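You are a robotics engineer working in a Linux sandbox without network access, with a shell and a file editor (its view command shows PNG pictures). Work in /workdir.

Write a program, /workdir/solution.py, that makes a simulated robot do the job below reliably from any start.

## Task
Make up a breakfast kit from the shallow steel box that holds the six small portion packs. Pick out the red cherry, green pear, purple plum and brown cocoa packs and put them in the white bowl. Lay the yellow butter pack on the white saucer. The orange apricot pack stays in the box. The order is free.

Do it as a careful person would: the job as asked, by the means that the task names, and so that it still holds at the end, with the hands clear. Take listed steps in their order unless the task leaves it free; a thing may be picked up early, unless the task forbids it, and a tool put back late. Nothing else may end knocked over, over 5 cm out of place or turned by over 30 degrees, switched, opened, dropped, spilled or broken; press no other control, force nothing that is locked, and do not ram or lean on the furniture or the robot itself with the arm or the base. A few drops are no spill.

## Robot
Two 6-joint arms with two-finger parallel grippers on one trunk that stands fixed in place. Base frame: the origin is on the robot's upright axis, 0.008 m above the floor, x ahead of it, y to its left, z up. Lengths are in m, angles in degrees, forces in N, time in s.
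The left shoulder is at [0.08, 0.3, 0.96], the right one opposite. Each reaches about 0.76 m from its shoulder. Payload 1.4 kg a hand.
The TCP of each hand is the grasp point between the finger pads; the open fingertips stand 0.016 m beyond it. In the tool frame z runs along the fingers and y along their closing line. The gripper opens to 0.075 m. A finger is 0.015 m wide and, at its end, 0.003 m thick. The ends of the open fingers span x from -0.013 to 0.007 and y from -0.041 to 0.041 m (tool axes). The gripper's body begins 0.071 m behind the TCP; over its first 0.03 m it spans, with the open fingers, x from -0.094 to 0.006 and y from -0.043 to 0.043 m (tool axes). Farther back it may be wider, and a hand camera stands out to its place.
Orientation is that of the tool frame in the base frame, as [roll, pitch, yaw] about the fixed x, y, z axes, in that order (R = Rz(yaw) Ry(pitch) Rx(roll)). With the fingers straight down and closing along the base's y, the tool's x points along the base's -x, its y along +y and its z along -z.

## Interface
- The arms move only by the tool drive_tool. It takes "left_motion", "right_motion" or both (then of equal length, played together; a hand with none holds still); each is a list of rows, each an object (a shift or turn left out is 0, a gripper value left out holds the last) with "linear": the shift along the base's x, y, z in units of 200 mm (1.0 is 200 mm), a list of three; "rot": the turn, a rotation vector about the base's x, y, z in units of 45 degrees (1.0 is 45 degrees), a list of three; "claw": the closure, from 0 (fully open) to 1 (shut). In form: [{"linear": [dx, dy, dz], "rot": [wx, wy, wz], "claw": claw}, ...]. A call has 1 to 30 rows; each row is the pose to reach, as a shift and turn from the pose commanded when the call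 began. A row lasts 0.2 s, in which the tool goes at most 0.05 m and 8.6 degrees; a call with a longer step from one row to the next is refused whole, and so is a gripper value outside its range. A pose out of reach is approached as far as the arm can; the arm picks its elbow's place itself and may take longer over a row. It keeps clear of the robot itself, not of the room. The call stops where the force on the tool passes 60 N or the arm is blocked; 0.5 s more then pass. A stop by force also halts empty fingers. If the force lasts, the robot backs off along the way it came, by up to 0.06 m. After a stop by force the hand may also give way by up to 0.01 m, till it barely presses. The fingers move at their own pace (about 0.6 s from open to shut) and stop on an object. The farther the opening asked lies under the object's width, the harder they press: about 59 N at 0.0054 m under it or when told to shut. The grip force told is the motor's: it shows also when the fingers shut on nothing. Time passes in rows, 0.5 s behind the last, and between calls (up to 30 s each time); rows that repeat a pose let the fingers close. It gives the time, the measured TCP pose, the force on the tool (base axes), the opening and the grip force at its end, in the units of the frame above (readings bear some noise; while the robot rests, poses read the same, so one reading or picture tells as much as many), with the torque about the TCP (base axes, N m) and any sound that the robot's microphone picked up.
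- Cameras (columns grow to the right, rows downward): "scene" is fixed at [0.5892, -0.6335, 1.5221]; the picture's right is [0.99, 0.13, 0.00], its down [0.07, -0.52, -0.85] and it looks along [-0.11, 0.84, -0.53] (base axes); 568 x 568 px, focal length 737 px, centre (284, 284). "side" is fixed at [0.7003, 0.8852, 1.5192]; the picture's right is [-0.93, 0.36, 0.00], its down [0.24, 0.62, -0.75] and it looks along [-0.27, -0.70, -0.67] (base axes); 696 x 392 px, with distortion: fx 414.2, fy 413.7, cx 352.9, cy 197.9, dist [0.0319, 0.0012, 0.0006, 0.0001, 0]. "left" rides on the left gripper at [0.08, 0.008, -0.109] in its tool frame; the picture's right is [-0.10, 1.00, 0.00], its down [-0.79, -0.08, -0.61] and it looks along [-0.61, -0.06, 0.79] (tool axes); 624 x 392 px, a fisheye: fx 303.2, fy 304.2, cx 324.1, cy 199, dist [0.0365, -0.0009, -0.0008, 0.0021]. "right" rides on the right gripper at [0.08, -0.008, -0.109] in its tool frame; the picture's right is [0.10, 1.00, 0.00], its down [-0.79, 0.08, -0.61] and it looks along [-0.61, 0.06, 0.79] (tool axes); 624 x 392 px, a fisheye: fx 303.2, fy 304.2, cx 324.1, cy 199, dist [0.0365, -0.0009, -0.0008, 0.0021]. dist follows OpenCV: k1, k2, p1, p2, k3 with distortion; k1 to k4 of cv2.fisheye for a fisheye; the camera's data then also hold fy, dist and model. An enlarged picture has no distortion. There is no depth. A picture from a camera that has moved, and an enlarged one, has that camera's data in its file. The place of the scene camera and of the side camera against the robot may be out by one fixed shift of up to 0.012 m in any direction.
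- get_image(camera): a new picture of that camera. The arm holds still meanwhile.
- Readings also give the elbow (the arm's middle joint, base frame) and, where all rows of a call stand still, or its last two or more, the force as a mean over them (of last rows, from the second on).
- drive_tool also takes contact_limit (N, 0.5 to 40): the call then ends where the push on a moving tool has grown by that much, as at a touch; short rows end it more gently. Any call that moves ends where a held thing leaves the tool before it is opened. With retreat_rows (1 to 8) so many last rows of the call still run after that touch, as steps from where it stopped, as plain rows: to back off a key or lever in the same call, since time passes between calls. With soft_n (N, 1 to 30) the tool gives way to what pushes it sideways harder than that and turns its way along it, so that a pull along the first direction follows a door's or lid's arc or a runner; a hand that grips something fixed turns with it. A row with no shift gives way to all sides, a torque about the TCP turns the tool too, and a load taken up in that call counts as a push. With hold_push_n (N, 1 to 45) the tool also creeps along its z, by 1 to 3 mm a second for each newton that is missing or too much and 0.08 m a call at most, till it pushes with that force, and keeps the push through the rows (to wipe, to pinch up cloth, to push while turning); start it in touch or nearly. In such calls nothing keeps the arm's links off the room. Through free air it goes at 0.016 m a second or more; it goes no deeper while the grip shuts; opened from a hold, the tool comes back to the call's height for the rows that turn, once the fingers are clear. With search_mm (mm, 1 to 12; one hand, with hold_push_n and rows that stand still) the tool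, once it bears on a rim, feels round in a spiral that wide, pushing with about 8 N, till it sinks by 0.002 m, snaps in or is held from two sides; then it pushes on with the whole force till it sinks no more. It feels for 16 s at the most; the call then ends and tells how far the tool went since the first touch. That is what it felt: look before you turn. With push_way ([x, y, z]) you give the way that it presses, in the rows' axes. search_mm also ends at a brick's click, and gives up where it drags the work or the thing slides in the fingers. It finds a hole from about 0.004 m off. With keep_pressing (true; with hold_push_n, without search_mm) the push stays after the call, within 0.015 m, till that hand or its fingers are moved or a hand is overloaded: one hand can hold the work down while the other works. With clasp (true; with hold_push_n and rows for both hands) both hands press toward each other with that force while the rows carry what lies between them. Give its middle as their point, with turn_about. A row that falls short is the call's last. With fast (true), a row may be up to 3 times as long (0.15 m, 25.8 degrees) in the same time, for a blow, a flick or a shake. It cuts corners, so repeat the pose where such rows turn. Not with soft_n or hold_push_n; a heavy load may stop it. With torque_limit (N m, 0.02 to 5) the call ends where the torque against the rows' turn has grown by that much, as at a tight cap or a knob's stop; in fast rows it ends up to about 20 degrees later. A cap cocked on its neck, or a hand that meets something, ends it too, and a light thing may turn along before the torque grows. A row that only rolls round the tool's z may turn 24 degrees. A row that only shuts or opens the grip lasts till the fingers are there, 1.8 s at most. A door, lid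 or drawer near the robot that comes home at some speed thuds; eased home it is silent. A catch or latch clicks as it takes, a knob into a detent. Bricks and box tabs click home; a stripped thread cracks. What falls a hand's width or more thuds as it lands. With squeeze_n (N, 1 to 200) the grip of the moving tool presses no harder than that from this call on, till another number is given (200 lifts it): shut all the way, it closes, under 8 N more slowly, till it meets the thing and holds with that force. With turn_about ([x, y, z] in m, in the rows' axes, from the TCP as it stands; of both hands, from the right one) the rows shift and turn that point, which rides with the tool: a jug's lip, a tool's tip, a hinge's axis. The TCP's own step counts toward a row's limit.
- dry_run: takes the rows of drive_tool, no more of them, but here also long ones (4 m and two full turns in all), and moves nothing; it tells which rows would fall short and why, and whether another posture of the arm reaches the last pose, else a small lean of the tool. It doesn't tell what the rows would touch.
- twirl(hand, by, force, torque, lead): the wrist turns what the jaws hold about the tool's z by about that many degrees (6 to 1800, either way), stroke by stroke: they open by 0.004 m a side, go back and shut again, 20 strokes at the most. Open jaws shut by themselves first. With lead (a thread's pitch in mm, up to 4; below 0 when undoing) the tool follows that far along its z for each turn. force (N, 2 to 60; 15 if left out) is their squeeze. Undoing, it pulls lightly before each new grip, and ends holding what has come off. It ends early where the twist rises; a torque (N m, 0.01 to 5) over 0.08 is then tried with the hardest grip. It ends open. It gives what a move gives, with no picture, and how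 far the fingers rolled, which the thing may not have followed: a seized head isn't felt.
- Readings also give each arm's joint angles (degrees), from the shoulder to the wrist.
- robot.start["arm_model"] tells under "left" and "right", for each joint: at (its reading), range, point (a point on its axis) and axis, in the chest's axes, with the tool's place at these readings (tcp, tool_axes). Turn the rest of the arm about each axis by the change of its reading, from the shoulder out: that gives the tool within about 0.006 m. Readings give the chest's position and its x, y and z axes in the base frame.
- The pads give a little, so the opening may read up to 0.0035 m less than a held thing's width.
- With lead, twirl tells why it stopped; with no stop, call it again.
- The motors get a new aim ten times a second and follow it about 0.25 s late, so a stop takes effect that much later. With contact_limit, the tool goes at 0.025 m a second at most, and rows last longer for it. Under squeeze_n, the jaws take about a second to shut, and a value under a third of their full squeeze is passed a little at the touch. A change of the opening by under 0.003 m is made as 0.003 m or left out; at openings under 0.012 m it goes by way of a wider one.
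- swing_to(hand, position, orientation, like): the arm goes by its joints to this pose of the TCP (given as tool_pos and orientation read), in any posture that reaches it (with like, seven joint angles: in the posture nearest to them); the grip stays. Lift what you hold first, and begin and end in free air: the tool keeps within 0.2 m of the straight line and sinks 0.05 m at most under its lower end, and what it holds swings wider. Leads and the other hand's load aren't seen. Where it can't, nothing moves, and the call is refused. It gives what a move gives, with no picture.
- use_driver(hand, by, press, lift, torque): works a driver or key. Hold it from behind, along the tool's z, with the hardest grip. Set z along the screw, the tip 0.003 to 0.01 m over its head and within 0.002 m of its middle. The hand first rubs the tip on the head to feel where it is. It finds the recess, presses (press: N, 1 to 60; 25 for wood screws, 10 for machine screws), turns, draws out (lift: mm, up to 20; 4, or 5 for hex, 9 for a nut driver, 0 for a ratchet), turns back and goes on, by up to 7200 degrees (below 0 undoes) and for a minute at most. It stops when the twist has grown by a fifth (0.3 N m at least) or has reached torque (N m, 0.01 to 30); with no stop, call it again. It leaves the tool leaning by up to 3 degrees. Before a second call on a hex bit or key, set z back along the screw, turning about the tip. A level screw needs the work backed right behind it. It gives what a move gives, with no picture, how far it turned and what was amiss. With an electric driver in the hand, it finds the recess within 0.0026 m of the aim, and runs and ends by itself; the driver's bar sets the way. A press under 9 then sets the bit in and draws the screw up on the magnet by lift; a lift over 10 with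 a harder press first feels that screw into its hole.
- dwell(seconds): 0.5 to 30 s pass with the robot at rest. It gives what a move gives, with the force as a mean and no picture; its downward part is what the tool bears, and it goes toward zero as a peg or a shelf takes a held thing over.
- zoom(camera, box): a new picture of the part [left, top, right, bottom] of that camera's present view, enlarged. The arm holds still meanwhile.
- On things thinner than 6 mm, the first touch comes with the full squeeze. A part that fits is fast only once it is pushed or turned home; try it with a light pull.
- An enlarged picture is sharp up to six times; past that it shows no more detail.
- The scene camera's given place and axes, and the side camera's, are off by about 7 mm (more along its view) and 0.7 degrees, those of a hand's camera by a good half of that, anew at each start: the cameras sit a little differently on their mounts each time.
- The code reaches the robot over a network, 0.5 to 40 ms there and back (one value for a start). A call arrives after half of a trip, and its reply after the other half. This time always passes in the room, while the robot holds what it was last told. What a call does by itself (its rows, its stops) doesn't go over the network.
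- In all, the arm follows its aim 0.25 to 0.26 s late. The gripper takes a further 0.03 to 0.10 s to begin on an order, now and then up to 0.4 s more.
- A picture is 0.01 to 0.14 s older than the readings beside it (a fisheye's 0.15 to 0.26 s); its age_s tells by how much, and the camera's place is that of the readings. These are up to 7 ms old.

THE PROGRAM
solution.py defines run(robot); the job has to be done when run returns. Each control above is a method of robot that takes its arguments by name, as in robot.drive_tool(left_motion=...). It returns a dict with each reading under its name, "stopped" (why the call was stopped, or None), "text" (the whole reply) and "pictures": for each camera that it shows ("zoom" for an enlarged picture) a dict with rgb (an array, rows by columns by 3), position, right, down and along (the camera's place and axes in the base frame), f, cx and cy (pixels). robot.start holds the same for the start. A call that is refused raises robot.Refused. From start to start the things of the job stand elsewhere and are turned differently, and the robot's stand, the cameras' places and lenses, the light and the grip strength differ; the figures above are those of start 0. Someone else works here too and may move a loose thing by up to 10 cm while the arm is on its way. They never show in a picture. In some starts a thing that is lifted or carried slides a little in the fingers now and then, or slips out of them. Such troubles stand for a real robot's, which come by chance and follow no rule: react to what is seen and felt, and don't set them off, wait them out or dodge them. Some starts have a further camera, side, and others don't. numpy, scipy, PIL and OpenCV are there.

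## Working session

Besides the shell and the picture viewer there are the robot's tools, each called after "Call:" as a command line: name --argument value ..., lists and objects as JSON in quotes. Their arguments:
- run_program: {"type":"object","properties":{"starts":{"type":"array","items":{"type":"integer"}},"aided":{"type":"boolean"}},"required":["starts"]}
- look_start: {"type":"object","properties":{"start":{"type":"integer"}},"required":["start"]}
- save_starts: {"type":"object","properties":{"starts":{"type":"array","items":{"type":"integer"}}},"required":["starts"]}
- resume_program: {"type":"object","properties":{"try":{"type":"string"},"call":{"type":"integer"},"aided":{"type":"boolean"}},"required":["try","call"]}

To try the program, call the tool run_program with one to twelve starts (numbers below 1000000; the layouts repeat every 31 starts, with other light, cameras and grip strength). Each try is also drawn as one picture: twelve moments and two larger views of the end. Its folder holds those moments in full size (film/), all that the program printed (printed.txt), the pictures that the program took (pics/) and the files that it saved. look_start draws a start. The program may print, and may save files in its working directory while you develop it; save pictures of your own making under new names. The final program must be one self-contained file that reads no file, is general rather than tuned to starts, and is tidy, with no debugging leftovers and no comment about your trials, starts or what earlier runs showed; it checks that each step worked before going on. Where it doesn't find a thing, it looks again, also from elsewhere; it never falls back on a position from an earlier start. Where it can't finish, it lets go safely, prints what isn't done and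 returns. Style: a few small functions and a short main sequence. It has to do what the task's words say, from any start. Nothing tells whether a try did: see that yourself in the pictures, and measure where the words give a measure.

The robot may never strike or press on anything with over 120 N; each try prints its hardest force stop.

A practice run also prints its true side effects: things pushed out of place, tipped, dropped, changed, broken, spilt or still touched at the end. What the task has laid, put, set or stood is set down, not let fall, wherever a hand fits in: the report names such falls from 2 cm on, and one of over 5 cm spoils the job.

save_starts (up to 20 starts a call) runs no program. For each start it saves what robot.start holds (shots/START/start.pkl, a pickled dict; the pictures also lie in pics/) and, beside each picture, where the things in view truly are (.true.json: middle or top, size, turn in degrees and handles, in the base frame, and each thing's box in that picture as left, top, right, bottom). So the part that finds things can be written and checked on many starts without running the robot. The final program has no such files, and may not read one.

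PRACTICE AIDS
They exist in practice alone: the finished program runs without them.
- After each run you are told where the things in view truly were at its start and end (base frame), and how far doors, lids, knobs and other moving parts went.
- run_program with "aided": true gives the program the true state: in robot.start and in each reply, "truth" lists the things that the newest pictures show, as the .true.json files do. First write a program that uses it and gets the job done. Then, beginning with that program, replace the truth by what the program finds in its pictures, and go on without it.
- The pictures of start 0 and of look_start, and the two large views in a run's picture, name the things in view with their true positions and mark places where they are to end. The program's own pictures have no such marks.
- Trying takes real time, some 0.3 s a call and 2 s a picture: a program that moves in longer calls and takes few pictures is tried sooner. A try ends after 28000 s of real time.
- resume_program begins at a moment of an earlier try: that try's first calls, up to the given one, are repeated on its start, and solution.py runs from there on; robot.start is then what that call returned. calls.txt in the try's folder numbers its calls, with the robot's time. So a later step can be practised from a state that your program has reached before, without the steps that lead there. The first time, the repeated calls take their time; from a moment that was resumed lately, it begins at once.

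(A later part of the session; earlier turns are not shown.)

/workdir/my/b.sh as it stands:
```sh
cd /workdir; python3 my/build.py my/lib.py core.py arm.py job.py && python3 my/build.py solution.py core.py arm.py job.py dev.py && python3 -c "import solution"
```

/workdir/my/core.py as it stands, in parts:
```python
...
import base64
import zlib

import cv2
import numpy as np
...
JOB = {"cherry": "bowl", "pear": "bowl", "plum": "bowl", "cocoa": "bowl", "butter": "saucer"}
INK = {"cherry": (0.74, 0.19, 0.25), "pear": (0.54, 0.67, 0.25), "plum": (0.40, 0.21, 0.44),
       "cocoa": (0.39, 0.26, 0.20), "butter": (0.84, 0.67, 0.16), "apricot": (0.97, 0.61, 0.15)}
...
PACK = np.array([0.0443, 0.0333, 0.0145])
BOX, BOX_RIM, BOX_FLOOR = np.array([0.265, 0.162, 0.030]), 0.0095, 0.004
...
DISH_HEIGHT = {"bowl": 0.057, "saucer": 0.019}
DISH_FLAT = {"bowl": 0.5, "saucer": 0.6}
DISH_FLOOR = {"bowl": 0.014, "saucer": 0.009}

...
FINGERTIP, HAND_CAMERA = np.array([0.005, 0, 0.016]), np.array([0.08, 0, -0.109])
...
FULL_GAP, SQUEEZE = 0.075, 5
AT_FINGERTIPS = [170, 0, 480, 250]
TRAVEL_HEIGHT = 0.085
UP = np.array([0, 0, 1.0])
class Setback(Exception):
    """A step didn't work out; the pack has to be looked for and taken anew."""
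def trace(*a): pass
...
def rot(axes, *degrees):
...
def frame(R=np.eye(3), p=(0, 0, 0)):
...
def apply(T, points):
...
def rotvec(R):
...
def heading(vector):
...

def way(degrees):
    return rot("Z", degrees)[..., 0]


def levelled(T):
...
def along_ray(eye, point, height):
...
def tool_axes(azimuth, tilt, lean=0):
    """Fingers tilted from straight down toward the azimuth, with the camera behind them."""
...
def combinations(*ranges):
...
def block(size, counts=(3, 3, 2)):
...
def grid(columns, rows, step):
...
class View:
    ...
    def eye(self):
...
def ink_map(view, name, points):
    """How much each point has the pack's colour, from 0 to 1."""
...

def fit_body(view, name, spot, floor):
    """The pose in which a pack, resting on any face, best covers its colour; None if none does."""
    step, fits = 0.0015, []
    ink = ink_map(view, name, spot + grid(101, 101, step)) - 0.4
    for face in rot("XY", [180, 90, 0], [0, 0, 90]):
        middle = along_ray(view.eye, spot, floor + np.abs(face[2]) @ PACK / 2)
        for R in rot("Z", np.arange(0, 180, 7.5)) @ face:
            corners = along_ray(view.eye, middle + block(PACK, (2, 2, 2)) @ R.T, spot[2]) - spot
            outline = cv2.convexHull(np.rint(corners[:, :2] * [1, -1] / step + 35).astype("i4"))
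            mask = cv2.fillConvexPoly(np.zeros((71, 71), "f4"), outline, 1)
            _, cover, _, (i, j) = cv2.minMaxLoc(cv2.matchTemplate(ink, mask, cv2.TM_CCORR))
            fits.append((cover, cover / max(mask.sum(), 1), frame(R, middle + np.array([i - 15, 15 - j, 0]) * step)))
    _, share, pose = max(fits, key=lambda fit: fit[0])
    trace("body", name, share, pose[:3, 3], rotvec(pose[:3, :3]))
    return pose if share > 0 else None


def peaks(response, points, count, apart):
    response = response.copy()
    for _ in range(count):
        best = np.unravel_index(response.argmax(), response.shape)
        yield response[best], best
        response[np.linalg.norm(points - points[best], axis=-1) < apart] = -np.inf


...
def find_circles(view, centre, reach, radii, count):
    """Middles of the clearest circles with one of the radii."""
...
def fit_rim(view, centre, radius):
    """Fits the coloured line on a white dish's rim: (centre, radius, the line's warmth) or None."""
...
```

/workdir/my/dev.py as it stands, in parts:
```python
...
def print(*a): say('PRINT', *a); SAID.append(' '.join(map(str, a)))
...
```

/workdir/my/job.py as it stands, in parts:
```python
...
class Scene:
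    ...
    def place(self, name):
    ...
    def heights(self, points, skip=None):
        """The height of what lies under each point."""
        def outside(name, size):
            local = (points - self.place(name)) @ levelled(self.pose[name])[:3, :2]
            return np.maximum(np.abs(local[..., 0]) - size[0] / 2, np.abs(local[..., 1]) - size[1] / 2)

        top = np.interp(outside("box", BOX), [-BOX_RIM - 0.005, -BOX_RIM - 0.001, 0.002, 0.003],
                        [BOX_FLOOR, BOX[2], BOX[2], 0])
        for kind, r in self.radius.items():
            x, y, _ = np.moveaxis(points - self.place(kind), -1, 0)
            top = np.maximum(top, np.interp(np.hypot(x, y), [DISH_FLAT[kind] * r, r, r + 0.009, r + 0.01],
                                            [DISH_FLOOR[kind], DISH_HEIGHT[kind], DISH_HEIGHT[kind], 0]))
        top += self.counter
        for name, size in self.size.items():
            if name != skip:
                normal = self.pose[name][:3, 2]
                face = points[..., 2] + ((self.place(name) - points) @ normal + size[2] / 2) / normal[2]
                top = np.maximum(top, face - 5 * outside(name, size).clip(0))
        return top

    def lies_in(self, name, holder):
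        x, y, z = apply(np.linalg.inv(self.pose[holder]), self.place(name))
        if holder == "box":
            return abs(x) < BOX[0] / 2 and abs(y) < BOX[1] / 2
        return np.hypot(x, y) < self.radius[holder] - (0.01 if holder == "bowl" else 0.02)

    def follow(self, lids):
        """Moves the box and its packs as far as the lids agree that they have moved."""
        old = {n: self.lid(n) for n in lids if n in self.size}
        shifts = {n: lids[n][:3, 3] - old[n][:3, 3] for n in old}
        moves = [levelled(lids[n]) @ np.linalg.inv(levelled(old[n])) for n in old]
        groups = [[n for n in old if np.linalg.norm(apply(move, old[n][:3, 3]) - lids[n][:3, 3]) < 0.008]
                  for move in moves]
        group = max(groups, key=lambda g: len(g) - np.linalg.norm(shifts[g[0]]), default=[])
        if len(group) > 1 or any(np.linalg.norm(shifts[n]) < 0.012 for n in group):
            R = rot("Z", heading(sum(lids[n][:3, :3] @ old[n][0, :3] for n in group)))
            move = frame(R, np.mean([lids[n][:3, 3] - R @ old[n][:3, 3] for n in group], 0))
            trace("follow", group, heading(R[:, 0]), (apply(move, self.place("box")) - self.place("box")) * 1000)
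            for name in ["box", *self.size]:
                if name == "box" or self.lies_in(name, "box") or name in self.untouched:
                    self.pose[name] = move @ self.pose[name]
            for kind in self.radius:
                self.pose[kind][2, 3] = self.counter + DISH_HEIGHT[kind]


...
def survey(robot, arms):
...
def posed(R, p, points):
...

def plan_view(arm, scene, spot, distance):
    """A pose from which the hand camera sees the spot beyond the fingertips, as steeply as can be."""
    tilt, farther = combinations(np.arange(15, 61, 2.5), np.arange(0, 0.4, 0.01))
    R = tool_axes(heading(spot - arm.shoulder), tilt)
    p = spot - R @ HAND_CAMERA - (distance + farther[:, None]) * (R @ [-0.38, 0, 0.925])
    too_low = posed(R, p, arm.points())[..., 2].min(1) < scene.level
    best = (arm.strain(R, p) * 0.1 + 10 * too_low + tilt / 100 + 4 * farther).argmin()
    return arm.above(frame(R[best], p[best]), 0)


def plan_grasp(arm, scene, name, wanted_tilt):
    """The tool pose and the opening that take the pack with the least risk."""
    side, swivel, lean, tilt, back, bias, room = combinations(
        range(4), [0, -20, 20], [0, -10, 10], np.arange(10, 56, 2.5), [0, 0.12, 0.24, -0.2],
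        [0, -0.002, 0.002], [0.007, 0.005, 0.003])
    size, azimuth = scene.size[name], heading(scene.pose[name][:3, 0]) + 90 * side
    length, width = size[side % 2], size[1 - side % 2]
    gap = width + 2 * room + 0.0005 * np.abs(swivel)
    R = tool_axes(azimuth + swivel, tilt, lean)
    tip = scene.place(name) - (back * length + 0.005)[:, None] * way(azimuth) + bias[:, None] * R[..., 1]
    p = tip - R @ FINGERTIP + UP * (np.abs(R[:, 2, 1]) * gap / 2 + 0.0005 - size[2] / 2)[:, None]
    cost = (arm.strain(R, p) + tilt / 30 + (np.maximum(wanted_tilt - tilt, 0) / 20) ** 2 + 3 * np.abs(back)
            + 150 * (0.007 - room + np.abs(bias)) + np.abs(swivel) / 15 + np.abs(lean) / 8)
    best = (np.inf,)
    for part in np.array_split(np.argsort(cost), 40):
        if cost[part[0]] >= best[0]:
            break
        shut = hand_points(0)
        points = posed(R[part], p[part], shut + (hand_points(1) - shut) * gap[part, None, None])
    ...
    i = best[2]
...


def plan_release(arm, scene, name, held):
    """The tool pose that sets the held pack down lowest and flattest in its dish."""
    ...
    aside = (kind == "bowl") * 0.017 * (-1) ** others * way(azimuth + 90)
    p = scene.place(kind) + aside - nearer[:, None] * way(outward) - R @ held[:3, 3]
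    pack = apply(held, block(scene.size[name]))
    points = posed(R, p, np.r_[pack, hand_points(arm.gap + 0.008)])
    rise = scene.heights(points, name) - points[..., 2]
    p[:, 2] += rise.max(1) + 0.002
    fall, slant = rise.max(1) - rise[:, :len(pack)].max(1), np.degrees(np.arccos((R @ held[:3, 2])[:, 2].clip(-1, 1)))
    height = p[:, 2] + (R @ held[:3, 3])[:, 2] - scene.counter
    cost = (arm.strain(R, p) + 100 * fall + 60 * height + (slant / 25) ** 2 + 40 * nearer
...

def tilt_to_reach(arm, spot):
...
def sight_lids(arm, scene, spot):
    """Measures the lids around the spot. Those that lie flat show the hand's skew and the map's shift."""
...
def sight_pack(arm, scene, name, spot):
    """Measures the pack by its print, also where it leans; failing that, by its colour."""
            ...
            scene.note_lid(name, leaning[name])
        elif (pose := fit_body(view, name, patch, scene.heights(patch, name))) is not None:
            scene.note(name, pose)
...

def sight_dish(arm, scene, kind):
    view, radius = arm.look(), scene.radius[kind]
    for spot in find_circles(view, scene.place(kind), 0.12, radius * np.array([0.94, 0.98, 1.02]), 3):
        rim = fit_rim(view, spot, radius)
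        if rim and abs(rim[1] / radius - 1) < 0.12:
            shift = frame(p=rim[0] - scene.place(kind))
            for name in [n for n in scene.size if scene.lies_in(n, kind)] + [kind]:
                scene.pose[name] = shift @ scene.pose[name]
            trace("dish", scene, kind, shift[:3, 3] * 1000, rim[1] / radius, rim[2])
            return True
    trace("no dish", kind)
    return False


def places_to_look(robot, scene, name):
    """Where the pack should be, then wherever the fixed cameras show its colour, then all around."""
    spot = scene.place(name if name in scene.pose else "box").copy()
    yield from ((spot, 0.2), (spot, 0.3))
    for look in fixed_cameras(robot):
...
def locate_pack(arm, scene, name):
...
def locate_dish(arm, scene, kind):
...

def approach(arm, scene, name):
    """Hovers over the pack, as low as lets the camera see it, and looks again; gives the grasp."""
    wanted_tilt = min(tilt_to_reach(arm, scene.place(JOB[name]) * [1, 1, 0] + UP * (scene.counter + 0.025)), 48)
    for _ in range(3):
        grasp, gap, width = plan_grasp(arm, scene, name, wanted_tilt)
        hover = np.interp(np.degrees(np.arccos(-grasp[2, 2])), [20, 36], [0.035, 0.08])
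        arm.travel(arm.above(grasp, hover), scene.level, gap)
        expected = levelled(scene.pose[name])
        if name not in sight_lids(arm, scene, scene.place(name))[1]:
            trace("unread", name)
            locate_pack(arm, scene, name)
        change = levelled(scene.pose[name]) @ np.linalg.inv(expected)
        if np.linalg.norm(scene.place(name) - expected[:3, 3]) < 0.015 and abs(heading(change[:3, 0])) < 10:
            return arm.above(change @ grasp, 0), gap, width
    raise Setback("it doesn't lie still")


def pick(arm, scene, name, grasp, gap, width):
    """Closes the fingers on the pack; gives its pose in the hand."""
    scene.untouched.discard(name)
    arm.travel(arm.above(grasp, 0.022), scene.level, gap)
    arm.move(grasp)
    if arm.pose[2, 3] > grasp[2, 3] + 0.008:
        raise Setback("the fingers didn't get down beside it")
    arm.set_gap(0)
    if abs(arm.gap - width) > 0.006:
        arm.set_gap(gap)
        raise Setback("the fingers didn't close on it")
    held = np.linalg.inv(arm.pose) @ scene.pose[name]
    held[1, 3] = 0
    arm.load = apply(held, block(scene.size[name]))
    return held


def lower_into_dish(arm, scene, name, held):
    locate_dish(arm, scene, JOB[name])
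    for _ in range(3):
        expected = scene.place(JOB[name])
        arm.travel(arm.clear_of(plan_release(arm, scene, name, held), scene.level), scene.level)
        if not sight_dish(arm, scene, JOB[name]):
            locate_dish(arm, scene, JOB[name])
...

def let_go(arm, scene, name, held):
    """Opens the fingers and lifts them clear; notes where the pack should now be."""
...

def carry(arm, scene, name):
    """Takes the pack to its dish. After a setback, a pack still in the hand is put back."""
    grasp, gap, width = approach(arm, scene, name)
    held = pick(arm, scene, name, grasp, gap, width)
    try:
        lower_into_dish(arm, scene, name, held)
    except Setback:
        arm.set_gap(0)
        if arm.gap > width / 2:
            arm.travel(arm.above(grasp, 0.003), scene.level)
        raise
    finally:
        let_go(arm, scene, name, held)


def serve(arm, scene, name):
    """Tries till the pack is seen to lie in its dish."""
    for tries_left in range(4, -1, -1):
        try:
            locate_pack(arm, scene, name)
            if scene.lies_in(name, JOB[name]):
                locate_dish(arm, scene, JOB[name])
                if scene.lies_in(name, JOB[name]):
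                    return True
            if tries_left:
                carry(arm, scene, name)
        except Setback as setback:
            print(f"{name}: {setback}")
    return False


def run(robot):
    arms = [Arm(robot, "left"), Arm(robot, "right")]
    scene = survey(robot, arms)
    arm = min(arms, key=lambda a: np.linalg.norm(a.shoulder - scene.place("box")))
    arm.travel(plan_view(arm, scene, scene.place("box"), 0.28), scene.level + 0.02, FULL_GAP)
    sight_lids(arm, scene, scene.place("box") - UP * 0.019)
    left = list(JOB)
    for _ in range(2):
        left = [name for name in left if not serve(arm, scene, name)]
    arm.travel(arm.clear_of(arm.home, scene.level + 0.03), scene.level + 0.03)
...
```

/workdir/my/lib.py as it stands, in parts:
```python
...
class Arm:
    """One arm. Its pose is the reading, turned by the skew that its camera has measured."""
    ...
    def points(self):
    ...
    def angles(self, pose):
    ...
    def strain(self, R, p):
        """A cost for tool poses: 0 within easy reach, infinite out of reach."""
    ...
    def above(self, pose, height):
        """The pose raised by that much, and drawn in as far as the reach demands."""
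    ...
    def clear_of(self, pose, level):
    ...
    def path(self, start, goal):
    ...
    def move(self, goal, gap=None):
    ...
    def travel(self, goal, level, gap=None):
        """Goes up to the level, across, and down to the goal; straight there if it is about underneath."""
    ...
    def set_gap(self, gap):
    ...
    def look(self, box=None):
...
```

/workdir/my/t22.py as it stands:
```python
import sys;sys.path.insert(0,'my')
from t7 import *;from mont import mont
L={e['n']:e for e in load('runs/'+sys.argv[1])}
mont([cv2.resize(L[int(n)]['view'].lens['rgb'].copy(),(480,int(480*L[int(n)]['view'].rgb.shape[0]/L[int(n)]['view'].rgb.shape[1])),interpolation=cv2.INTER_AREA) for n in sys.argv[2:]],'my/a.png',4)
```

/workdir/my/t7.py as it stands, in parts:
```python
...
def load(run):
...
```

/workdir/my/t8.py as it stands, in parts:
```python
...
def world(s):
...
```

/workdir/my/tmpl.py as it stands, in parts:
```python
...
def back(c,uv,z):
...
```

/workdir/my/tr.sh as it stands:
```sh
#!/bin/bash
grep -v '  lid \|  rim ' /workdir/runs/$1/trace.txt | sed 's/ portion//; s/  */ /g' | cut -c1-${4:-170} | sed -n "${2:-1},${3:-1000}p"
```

```bash
cd /workdir; for s in 26 30 1 19; do echo == $s; my/tr.sh 010_start$s 1 2000 170 | awk '/release/{r=$0} /TRUE/{t[$2]=$0} /gap 0.04[0-3]/{if(p~/gap 0.03/){split(r,a," ");print r; print "    " t[a[2]]}} /^#/{p=$0}' | cut -c1-130; done; python3 my/t22.py 010_start26 18 20 27 29 32 37 9 12
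```

```text
== 26
 release cherry 6.76 az=0 tilt=70 lean=0 near=35 fall=0 slant=27.2 height=64.6 span=0.5
     TRUE cherry [0.778, 0.549, 0.887] -176 0 was [0.747, 0.554, 0.926]
 release pear 6.36 az=0 tilt=67.5 lean=0 near=28 fall=0.93 slant=24.4 height=58.4 span=0.506
     TRUE pear [0.781, 0.524, 0.887] -174 0 was [0.76, 0.526, 0.92]
 release plum 6.18 az=0 tilt=67.5 lean=0 near=28 fall=0 slant=24.4 height=58 span=0.505
     TRUE plum [0.751, 0.552, 0.901] 165 34 was [0.75, 0.553, 0.922]
 release cocoa 7.22 az=0 tilt=70 lean=0 near=35 fall=0 slant=23.9 height=75.4 span=0.501
     TRUE cocoa [0.758, 0.525, 0.91] -167 33 was [0.752, 0.526, 0.936]
 release butter 1.11 az=0 tilt=47.5 lean=0 near=0 fall=0 slant=0.592 height=18.5 span=0.47
     TRUE butter [0.656, 0.081, 0.882] 161 0 was [0.658, 0.082, 0.891]
== 30
 release pear 4.64 az=0 tilt=62.5 lean=0 near=21 fall=0.0489 slant=19.5 height=50.3 span=0.498
     TRUE pear [0.712, -0.04, 0.88] -155 30 was [0.718, -0.038, 0.901]
 release plum 5.32 az=0 tilt=62.5 lean=0 near=28 fall=0 slant=19.2 height=60.2 span=0.493
     TRUE plum [0.701, -0.003, 0.887] -159 0 was [0.702, -0.012, 0.911]
 release cocoa 5.51 az=0 tilt=62.5 lean=0 near=21 fall=0 slant=19.7 height=63.6 span=0.499
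     TRUE cocoa [0.718, -0.047, 0.891] -148 29 was [0.717, -0.039, 0.907]
 release butter 1.46 az=0 tilt=45 lean=10 near=0 fall=0 slant=1.13 height=18.8 span=0.303
     TRUE butter [0.473, -0.448, 0.87] 158 2 was [0.473, -0.448, 0.885]
== 1
 release cherry 2.14 az=0 tilt=37.5 lean=0 near=0 fall=0 slant=9.43 height=32.5 span=0.496
     TRUE cherry [0.661, 0.419, 0.877] -176 0 was [0.664, 0.422, 0.884]
 release pear 2.8 az=0 tilt=37.5 lean=0 near=0 fall=0 slant=6.76 height=43.6 span=0.497
     TRUE pear [0.667, 0.389, 0.885] -170 32 was [0.669, 0.39, 0.895]
 release cocoa 3.62 az=0 tilt=40 lean=0 near=0 fall=0 slant=4.27 height=59.8 span=0.49
     TRUE cocoa [0.651, 0.426, 0.892] -169 0 was [0.654, 0.426, 0.913]
 release butter 1.44 az=0 tilt=42.5 lean=0 near=0 fall=0 slant=9.31 height=21.8 span=0.494
     TRUE butter [0.572, -0.094, 0.872] 133 0 was [0.572, -0.093, 0.883]
== 19
 release cherry 1.89 az=0 tilt=32.5 lean=0 near=0 fall=0 slant=4.55 height=30.9 span=0.491
     TRUE cherry [0.623, 0.392, 0.885] -172 0 was [0.62, 0.396, 0.895]
 release pear 2.34 az=0 tilt=32.5 lean=0 near=0 fall=0 slant=1.17 height=38.9 span=0.49
     TRUE pear [0.63, 0.364, 0.885] -170 0 was [0.624, 0.361, 0.902]
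 release plum 2.41 az=0 tilt=37.5 lean=0 near=0 fall=0 slant=1.72 height=40 span=0.463
     TRUE plum [0.62, 0.399, 0.9] -174 0 was [0.619, 0.398, 0.905]
 release cocoa 3.35 az=0 tilt=40 lean=0 near=0 fall=0 slant=6 height=54.9 span=0.46
     TRUE cocoa [0.617, 0.365, 0.9] -167 0 was [0.621, 0.363, 0.914]
 release butter 3.25 az=0 tilt=57.5 lean=0 near=21 fall=0 slant=14 height=24.7 span=0.505
     TRUE butter [0.649, -0.111, 0.881] 146 0 was [0.64, -0.102, 0.894]
```

View /workdir/my/a.png

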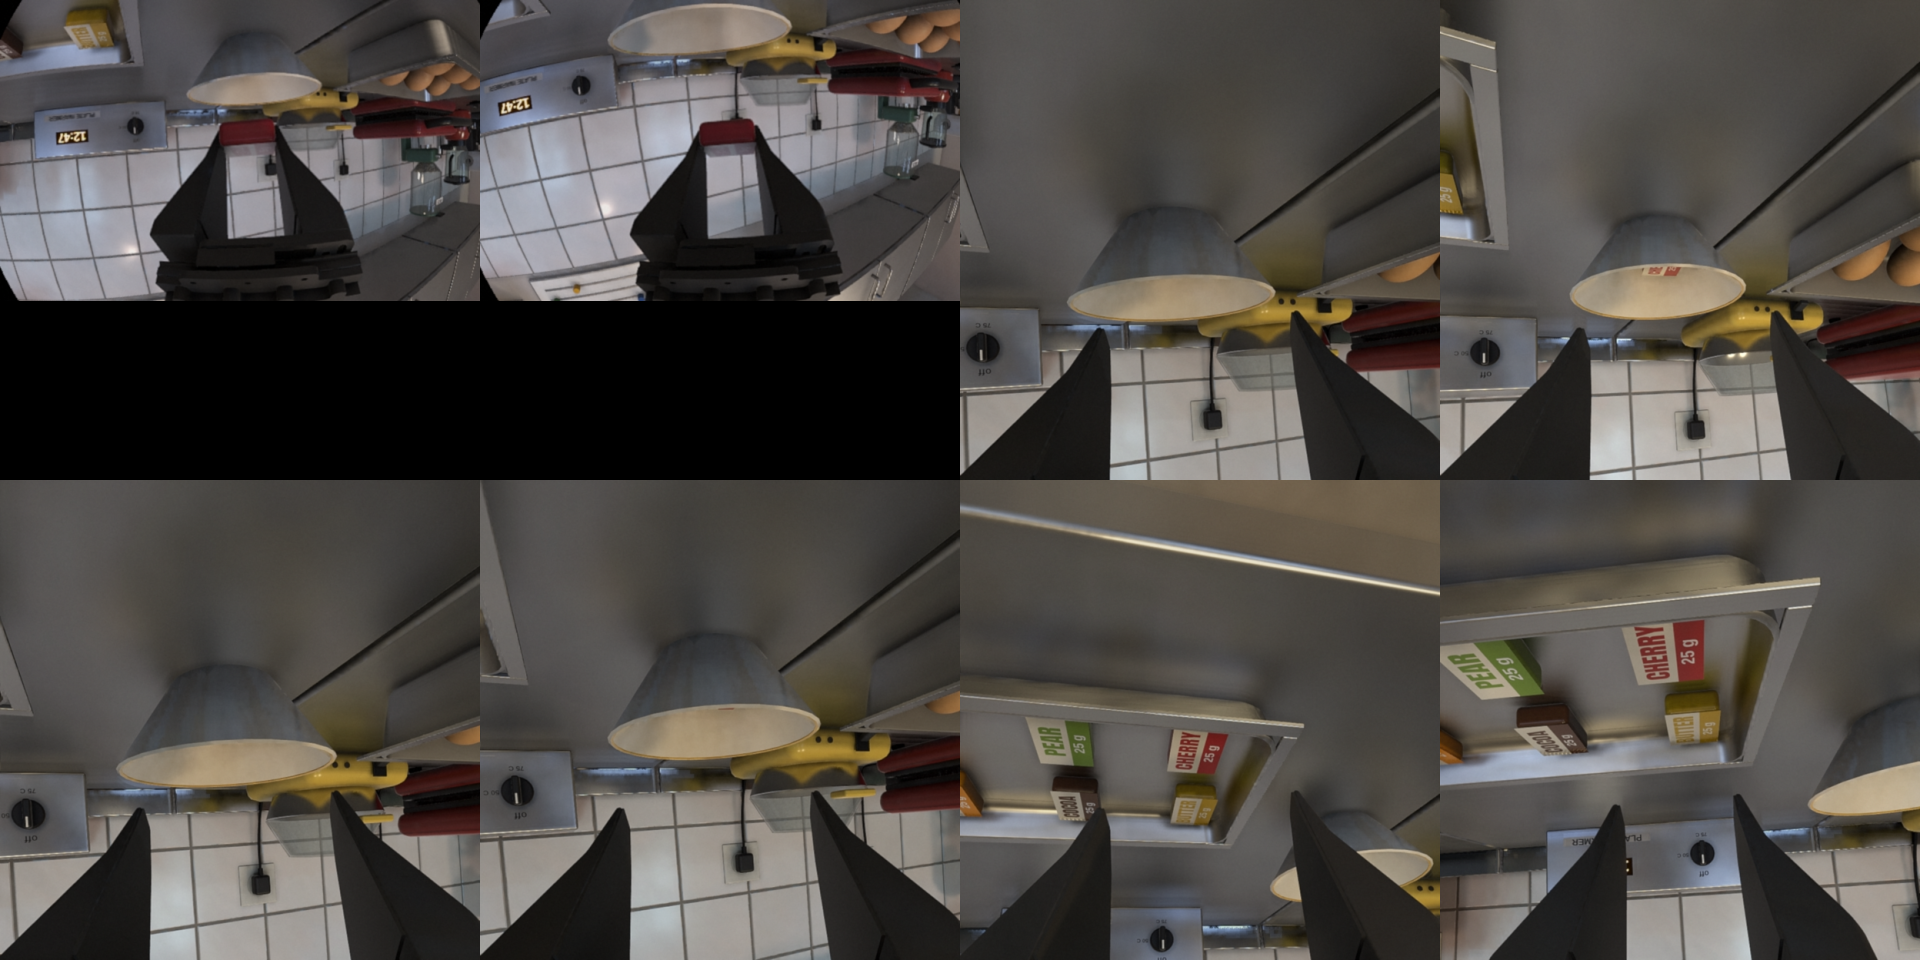

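```bash
cd /workdir; python3 - <<'E'
s=open('my/job.py').read()
def sub(a,b,new):
    global s
    i=s.index(a);j=s.index(b,i) if b else len(s);s=s[:i]+new+s[j:]
sub('        for kind, r in self.radius.items():\n            x, y, _','        top += self.counter','''        for kind, r in self.radius.items():
            x, y, z = np.moveaxis(points - self.place(kind), -1, 0)
            out, wall = np.hypot(x, y), [DISH_FLAT[kind] * r, r]
            over = out < np.interp(z, [-DISH_HEIGHT[kind], 0], wall) + 0.009
            top = np.maximum(top, over * np.interp(out, wall, [DISH_FLOOR[kind], DISH_HEIGHT[kind]]))
''')
sub('    def lies_in','    def follow','''    def floors(self, eye, point, name):
        """The heights at which a pack may rest that is seen at the point."""
        for kind, r in self.radius.items():
            if np.linalg.norm(along_ray(eye, point, self.place(kind)[2]) - self.place(kind)) < r:
                return self.counter + DISH_FLOOR[kind] + np.arange(4) * PACK[2] / 2
        return [self.heights(along_ray(eye, point, self.counter + PACK[2] / 2), name)]

    def lies_in(self, name, holder):
        if name not in self.pose:
            return False
        x, y, z = apply(np.linalg.inv(self.pose[holder]), self.place(name))
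        if holder == "box":
            return abs(x) < BOX[0] / 2 and abs(y) < BOX[1] / 2
        return np.hypot(x, y) < DISH_INSIDE[holder] * self.radius[holder] and z > DISH_FLOOR[holder] - DISH_HEIGHT[holder] - 0.003

''')
sub('def plan_view','def plan_grasp','''def plan_view(arm, scene, spot, nearest):
    """A pose from which the hand camera sees the spot beyond the fingertips, from near and steeply."""
    slope, distance = combinations(np.arange(37.5, 81, 2.5), np.arange(nearest, 0.6, 0.01))
    azimuth = heading(spot - arm.shoulder)
    R = tool_axes(azimuth, slope - 6 - np.degrees(0.055 / distance))
    p = spot - distance[:, None] * tool_axes(azimuth, slope)[..., 2] - R @ HAND_CAMERA
    too_low = posed(R, p, arm.points())[..., 2].min(1) < scene.level
    best = (0.2 * arm.strain(R, p) + 50 * too_low + ((slope - 35) / 17) ** 2 + 8 * distance).argmin()
    trace("view", slope[best], distance[best])
    return arm.above(frame(R[best], p[best]), 0)


''')
s=s.replace('''    p = scene.place(kind) + aside - nearer[:, None] * way(outward) - R @ held[:3, 3]
''','''    p = scene.place(kind) + 0.1 * UP + aside - nearer[:, None] * way(outward) - R @ held[:3, 3]
''')
sub('    p[:, 2] += rise.max(1) + 0.002','    height = p[:, 2]','''    pack_rests, hand_is_clear = rise[:, :len(pack)].max(1), rise[:, len(pack):].max(1) + 0.002
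    p[:, 2] += np.maximum(pack_rests - 0.004, hand_is_clear)
    fall, slant = (hand_is_clear - pack_rests).clip(0), np.degrees(np.arccos((R @ held[:3, 2])[:, 2].clip(-1, 1)))
''')
s=s.replace("fit_body(view, name, patch, scene.heights(patch, name))","fit_body(view, name, patch, scene.floors(view.eye, patch, name))")
sub('def sight_dish','def places_to_look','''def sight_dish(arm, scene, kind):
    """Measures the dish by its rim. A flat view isn't trusted to tell small changes of distance."""
    view, radius = arm.look(), scene.radius[kind]
    for spot in find_circles(view, scene.place(kind), 0.12, radius * np.array([0.94, 0.98, 1.02]), 3):
        rim = fit_rim(view, spot, radius)
        if rim and abs(rim[1] / radius - 1) < 0.12:
            shift, ray = rim[0] - scene.place(kind), rim[0] - view.eye
            if slope_of(ray) > 62:
                shift -= np.clip(shift @ way(heading(ray)), -0.03, 0.03) * way(heading(ray))
            for name in [n for n in scene.size if scene.lies_in(n, kind)] + [kind]:
                scene.pose[name] = frame(p=shift) @ scene.pose[name]
            trace("dish", scene, kind, shift * 1000, rim[1] / radius, rim[2], slope_of(ray))
            return True
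    trace("no dish", kind)
    return False


''')
sub('def approach','def let_go','''def approach(arm, scene, name):
    """Hovers over the pack, as low as lets the camera see it, and looks again; gives the grasp."""
    wanted_tilt = min(tilt_to_reach(arm, scene.place(JOB[name]) * [1, 1, 0] + UP * (scene.counter + 0.025)), 48)
    for _ in range(3):
        grasp, gap, width = plan_grasp(arm, scene, name, wanted_tilt)
        height = np.interp(slope_of(grasp[:3, 2]), [20, 36], [0.035, 0.08]) if scene.lies_in(name, "box") else 0.08
        arm.travel(arm.above(grasp, height), scene.level, gap)
        expected = levelled(scene.pose[name])
        readable = name in sight_lids(arm, scene, scene.place(name))[1]
        if not readable:
            trace("unread", name)
            locate_pack(arm, scene, name)
        change = levelled(scene.pose[name]) @ np.linalg.inv(expected)
        if np.linalg.norm(scene.place(name) - expected[:3, 3]) < 0.015:
            if readable and abs(heading(change[:3, 0])) < 10:
                return arm.above(change @ grasp, 0), gap, width
            return plan_grasp(arm, scene, name, wanted_tilt)
    raise Setback("it doesn't lie still")


def way_in(scene, name):
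    """From where the fingers come to the pack: from above, or slantwise under the bowl's flare."""
    offset = (scene.place(name) - scene.place("bowl")) * [1, 1, 0]
    if scene.lies_in(name, "bowl") or np.linalg.norm(offset) > scene.radius["bowl"] + 0.03:
        return frame(p=0.022 * UP)
    return frame(p=0.06 * UP + 0.04 * way(heading(offset)))


def pick(arm, scene, name, grasp, gap, width):
    """Closes the fingers on the pack; gives its pose in the hand."""
    scene.untouched.discard(name)
    entry = arm.above(way_in(scene, name) @ grasp, 0)
    arm.travel(entry, scene.level, gap)
    arm.move(grasp)
    if arm.pose[2, 3] < grasp[2, 3] + 0.008:
        arm.set_gap(0)
    if abs(arm.gap - width) > 0.005:
        arm.set_gap(gap)
        arm.move(entry)
        raise Setback("the fingers didn't get hold of it")
    held = np.linalg.inv(arm.pose) @ scene.pose[name]
    held[1, 3] = 0
    arm.load = apply(held, block(scene.size[name]))
    return held, entry


def lower_into_dish(arm, scene, name, held):
    """Carries the pack low, looks whether the dish still stands there, and sets the pack down."""
    kind = JOB[name]
    level = scene.counter + max(DISH_HEIGHT[kind], BOX[2]) + CLEARANCE
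    for _ in range(3):
        expected = scene.place(kind)
        arm.travel(arm.clear_of(plan_release(arm, scene, name, held), level), level)
        if not sight_dish(arm, scene, kind):
            locate_dish(arm, scene, kind)
        if np.linalg.norm(scene.place(kind) - expected) < 0.015:
            break
    release = plan_release(arm, scene, name, held)
    arm.travel(arm.above(release, 0.02), level)
    arm.move(release)


''')
sub('def carry',None,'''def carry(arm, scene, name):
    """Takes the pack to its dish. After a setback, a pack still in the hand is put back."""
    grasp, gap, width = approach(arm, scene, name)
    held, entry = pick(arm, scene, name, grasp, gap, width)
    try:
        arm.move(entry)
        lower_into_dish(arm, scene, name, held)
    except Setback:
        arm.set_gap(0)
        if arm.gap > width / 2:
            arm.travel(entry, scene.level)
            arm.move(arm.above(grasp, 0.003))
        raise
    finally:
        let_go(arm, scene, name, held)


def serve(arm, scene, name):
    """Tries till the pack has been set down in its dish; one that falls on the way is taken up again."""
    for _ in range(4):
        try:
            locate_dish(arm, scene, JOB[name])
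            locate_pack(arm, scene, name)
            carry(arm, scene, name)
            locate_dish(arm, scene, JOB[name])
            if not sight_pack(arm, scene, name, scene.place(name)): trace("hidden", name)
            if scene.lies_in(name, JOB[name]):
                return
        except (Setback, arm.robot.Refused) as setback:
            print(f"{name}: {setback}")


def check_box(arm, scene):
    middle = scene.place("box") - UP * (BOX[2] - BOX_FLOOR - PACK[2] / 2)
    arm.travel(plan_view(arm, scene, middle, 0.28), scene.level, FULL_GAP)
    sight_lids(arm, scene, middle)


def misplaced(scene):
    return [name for name in INK if not scene.lies_in(name, JOB.get(name, "box"))]


def run(robot):
    arms = [Arm(robot, "left"), Arm(robot, "right")]
    scene = survey(robot, arms)
    arm = min(arms, key=lambda a: np.linalg.norm(a.shoulder - scene.place("box")))
    check_box(arm, scene)
    for _ in range(2):
        if to_do := [name for name in JOB if name in misplaced(scene)]:
            for name in to_do:
                serve(arm, scene, name)
            check_box(arm, scene)
    arm.travel(arm.clear_of(arm.home, scene.level + 0.03), scene.level + 0.03)
    print("not done:" if misplaced(scene) else "done", *misplaced(scene))
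''')
s=s.replace("scene.lies_in(name, \"box\") or name in self","XXX")
open('my/job.py','w').write(s)

s=open('my/core.py').read()
sub('def fit_body','def peaks','''def fit_body(view, name, spot, floors):
    """The pose in which a pack, resting on any face, best covers its colour; None if none does."""
    if slope_of(spot - view.eye) > 68:
        return None
    step, fits = 0.0015, []
    ink = ink_map(view, name, spot + grid(101, 101, step))
    for floor, face in product(floors, rot("XY", [180, 90, 0], [0, 0, 90])):
        middle = along_ray(view.eye, spot, floor + np.abs(face[2]) @ PACK / 2)
        for R in rot("Z", np.arange(0, 180, 7.5)) @ face:
            corners = along_ray(view.eye, middle + block(PACK, (2, 2, 2)) @ R.T, spot[2]) - spot
            outline = cv2.convexHull(np.rint(corners[:, :2] * [1, -1] / step + 35).astype("i4"))
            mask = cv2.fillConvexPoly(np.zeros((71, 71), "f4"), outline, 1)
            _, cover, _, (i, j) = cv2.minMaxLoc(cv2.matchTemplate(ink - 0.4, mask, cv2.TM_CCORR))
            shift = np.array([i - 15, 15 - j, 0]) * step * (view.eye - middle)[2] / (view.eye - spot)[2]
            fits.append((cover, cover + 0.4 * mask.sum(), frame(R, middle + shift)))
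    cover, inside, pose = max(fits, key=lambda fit: fit[0])
    trace("body", name, cover, inside / (ink.sum() + 1), pose[:3, 3], rotvec(pose[:3, :3]))
    return pose if cover > 0 and inside > 0.5 * ink.sum() else None


''')
s=s.replace('import zlib\n','import zlib\nfrom itertools import product\n')
s=s.replace('def way(degrees)','''def slope_of(vector):
    """The angle from straight down."""
    return np.degrees(np.arctan2(np.hypot(*vector[:2]), -vector[2]))


def way(degrees)''')
s=s.replace('TRAVEL_HEIGHT = 0.085','TRAVEL_HEIGHT, CLEARANCE = 0.085, 0.022')
s=s.replace('DISH_FLOOR = ','DISH_INSIDE = {"bowl": 0.85, "saucer": 0.7}\nDISH_FLOOR = ')
open('my/core.py','w').write(s)
E
sh my/b.sh; cat > my/t23.py <<'E'
import sys;sys.path.insert(0,'my')
from t8 import *
INFO={}
lib.trace=lambda t,*a:INFO.__setitem__(t,a)
for s in (0,1,7,12,19,24,26,30,22):
    w,a=world(s);o=f'{s:2d} '
    for n in ('cherry','cocoa','butter','box','bowl','saucer'):
        v=plan_view(a,w,w.place(n),0.28 if n=='box' else 0.2);o+=f' |{n[:3]} s{INFO["view"][0]:.0f} d{INFO["view"][1]:.2f} t{slope_of(v[:3,2]):.0f} z{v[2,3]-w.counter:.2f} q4 {a.angles(v)[3]:.0f}'
    print(o)
E
python3 my/t23.py; python3 my/t13.py 0 1 7 19 24 26 30
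```

```text
 0  |che s38 d0.22 t17 z0.11 q4 70 |coc s48 d0.23 t28 z0.11 q4 61 |but s48 d0.23 t28 z0.11 q4 60 |box s42 d0.28 t25 z0.17 q4 71 |bow s42 d0.20 t21 z0.13 q4 71 |sau s50 d0.26 t32 z0.14 q4 66
 1  |che s40 d0.22 t20 z0.10 q4 69 |coc s50 d0.23 t30 z0.11 q4 61 |but s48 d0.24 t28 z0.12 q4 66 |box s45 d0.28 t28 z0.17 q4 69 |bow s52 d0.24 t33 z0.16 q4 65 |sau s52 d0.27 t35 z0.14 q4 60
 7  |che s40 d0.22 t20 z0.10 q4 68 |coc s48 d0.24 t28 z0.12 q4 66 |but s48 d0.23 t28 z0.11 q4 66 |box s42 d0.28 t25 z0.17 q4 77 |bow s48 d0.20 t26 z0.13 q4 72 |sau s55 d0.36 t40 z0.19 q4 63
12  |che s48 d0.23 t28 z0.11 q4 65 |coc s50 d0.26 t32 z0.13 q4 65 |but s52 d0.29 t36 z0.15 q4 61 |box s48 d0.28 t30 z0.17 q4 67 |bow s58 d0.35 t42 z0.22 q4 64 |sau s42 d0.21 t21 z0.10 q4 69
19  |che s42 d0.22 t22 z0.10 q4 74 |coc s52 d0.25 t34 z0.12 q4 61 |but s50 d0.27 t32 z0.14 q4 65 |box s48 d0.28 t30 z0.17 q4 72 |bow s50 d0.22 t30 z0.14 q4 70 |sau s58 d0.38 t43 z0.20 q4 61
24  |che s45 d0.23 t25 z0.11 q4 72 |coc s52 d0.25 t34 z0.12 q4 62 |but s52 d0.27 t35 z0.13 q4 63 |box s48 d0.28 t30 z0.17 q4 73 |bow s60 d0.34 t45 z0.21 q4 61 |sau s50 d0.26 t32 z0.14 q4 66
26  |che s48 d0.23 t28 z0.11 q4 66 |coc s52 d0.27 t35 z0.13 q4 61 |but s52 d0.30 t36 z0.15 q4 62 |box s50 d0.28 t33 z0.16 q4 64 |bow s60 d0.42 t46 z0.25 q4 64 |sau s52 d0.29 t36 z0.15 q4 64
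30  |che s45 d0.23 t25 z0.11 q4 67 |coc s45 d0.23 t25 z0.11 q4 65 |but s50 d0.26 t32 z0.13 q4 65 |box s42 d0.28 t25 z0.17 q4 70 |bow s58 d0.34 t42 z0.21 q4 61 |sau s38 d0.21 t16 z0.10 q4 61
22  |che s38 d0.22 t17 z0.11 q4 64 |coc s42 d0.22 t22 z0.10 q4 69 |but s42 d0.22 t22 z0.10 q4 67 |box s40 d0.28 t23 z0.17 q4 74 |bow s38 d0.20 t16 z0.13 q4 77 |sau s52 d0.24 t33 z0.12 q4 63
 0 0.55/0.76 0.51/0.91 0.63/0.62 |ch 15 h0>20 n0 f1 z31 |pe 15 h0>18 n0 f0 z47 |pl 20 h0>20 n0 f0 z63 |co 30 h0>20 n0 f0 z78 |bu 32 h0>40 n0 f0 z18
 1 0.57/0.72 0.60/0.92 0.64/0.56 |ch 30 h0>38 n0 f1 z31 |pe 30 h0>38 n0 f2 z48 |pl 30 h0>40 n0 f1 z64 |co 35 h0>40 n0 f3 z80 |bu 32 h0>45 n0 f0 z19
 7 0.56/0.75 0.55/0.92 0.71/0.69 |ch 18 h0>25 n0 f1 z31 |pe 18 h0>28 n0 f1 z48 |pl 22 h0>30 n0 f2 z64 |co 32 h0>30 n0 f0 z79 |bu 50 h0>55 n7 f0 z18
19 0.60/0.71 0.57/0.89 0.75/0.64 |ch 25 h0>30 n0 f1 z31 |pe 28 h0>35 n0 f1 z48 |pl 32 h0>32 n0 f0 z59 |co 42 h0>35 n0 f1 z77 |bu 50 h0>58 n35 f0 z23
24 0.60/0.91 0.72/1.14 0.61/0.75 |ch 50 h0>60 n21 f3 z52 |pe 50 h0>68 n0 f0 z72 |pl 50 h0>58 n35 f0 z63 |co 52 h0>68 n0 f0 z86 |bu 45 h1>40 n0 f0 z17
26 0.60/0.86 0.76/1.11 0.65/0.72 |ch 50 h0>68 n35 f0 z60 |pe 50 h0>70 n35 f0 z73 |pl 50 h0>70 n35 f1 z92 |co 52 h0>70 n35 f1 z105 |bu 50 h0>48 n0 f0 z18
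30 0.54/0.77 0.70/0.72 0.44/0.86 |ch 50 h0>58 n0 f7 z36 |pe 50 h0>60 n0 f1 z51 |pl 48 h0>62 n0 f0 z68 |co 52 h0>60 n28 f0 z58 |bu 45* h0>45 n0 f0 z15
```

```bash
cd /workdir; python3 - <<'E'
s=open('my/job.py').read()
s=s.replace('''    if arm.pose[2, 3] < grasp[2, 3] + 0.008:
        arm.set_gap(0)
    if abs(arm.gap - width) > 0.005:''','''    blocked = arm.pose[2, 3] > grasp[2, 3] + 0.008
    if not blocked:
        arm.set_gap(0)
    if blocked or abs(arm.gap - width) > 0.005:''')
open('my/job.py','w').write(s)
E
sed -i "s/grep -v '  lid \\\\|  rim '/grep -v '  lid \\\\|  rim \\\\|  view '/" my/tr.sh; cat my/tr.sh; sh my/b.sh; cat > my/t24.py <<'E'
import sys;sys.path.insert(0,'my')
from t7 import *
lib.trace=lambda t,*a:print('   ',t,*a) if t in('body',) else None
class A: skew=np.eye(3)
def test(run,name,ns):
  L={e['n']:e for e in load('runs/'+run)}
  for n in ns:
    e=L[n];a=A();a.pose=e['tool'];a.look=lambda b:e['view'];s=e['scene'];t=time.time();c=np.array(e['truth'][name+' portion']['centre'])
    print(n,sight_pack(a,s,name,c),(s.place(name)-c)*1000,s.lies_in(name,'bowl'),round(time.time()-t,1))
  return s
if __name__=='__main__':
  s=test('010_start1','plum',(80,82,86,78))
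  from t8 import world
  lib.trace=lambda t,*a:print('   ',t,*a)
  w,a=world(1);g=plan_grasp(a,s,'plum',38);print(way_in(s,'plum')[:3,3])
  lib.trace=lambda t,*a:print('   ',t,*a) if t in('body',) else None
  test('010_start30','cocoa',(107,109,112));test('008_start0','pear',(53,55))
E
python3 my/t24.py
```

```text
#!/bin/bash
grep -v '  lid \|  rim \|  view ' /workdir/runs/$1/trace.txt | sed 's/ portion//; s/  */ /g' | cut -c1-${4:-170} | sed -n "${2:-1},${3:-1000}p"
    body plum 223.78208923339844 0.9779531 [0.607 0.364 0.869] [ 11.773 179.615   0.   ]
80 True [3.464 4.344 6.02 ] False 1.4
    body plum 252.04005432128906 0.98060584 [0.608 0.361 0.868] [ 11.773 179.615   0.   ]
82 True [4.196 1.288 5.454] False 1.1
    body plum 232.96844482421875 0.9819062 [0.607 0.366 0.868] [ 11.773 179.615   0.   ]
86 True [3.464 5.715 4.558] False 1.1
    body plum 232.91537475585938 0.9698209 [0.608 0.363 0.873] [ 11.773 179.615   0.   ]
78 True [ 3.542  2.619 10.353] False 1.2
    grasp plum 2.7699999999999996 {'hit': np.float64(0.0), 'side': np.int64(2), 'sw': np.int64(0), 'lean': np.int64(0), 'tilt': np.float64(52.5), 'back': np.float64(0.24), 'bias': np.float64(0.0), 'room': np.float64(5.0), 'span': np.float64(0.3632270936428607)}
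[-0.029 -0.028  0.06 ]
107 False [ 1.834  5.687 14.077] True 1.4
    body cocoa -28.149600982666016 0.6858361 [ 0.76  -0.023  0.873] [176.541  35.116   0.   ]
    body cocoa -31.792924880981445 0.7846581 [ 0.76  -0.025  0.873] [173.867  46.587   0.   ]
109 False [ 1.834  5.687 14.077] True 1.5
112 False [ 1.834  5.687 14.077] True 1.1
53 True [ 5.584 -5.364 -6.096] True 1.4
55 True [ 3.842 -4.506 -6.323] True 1.3
```

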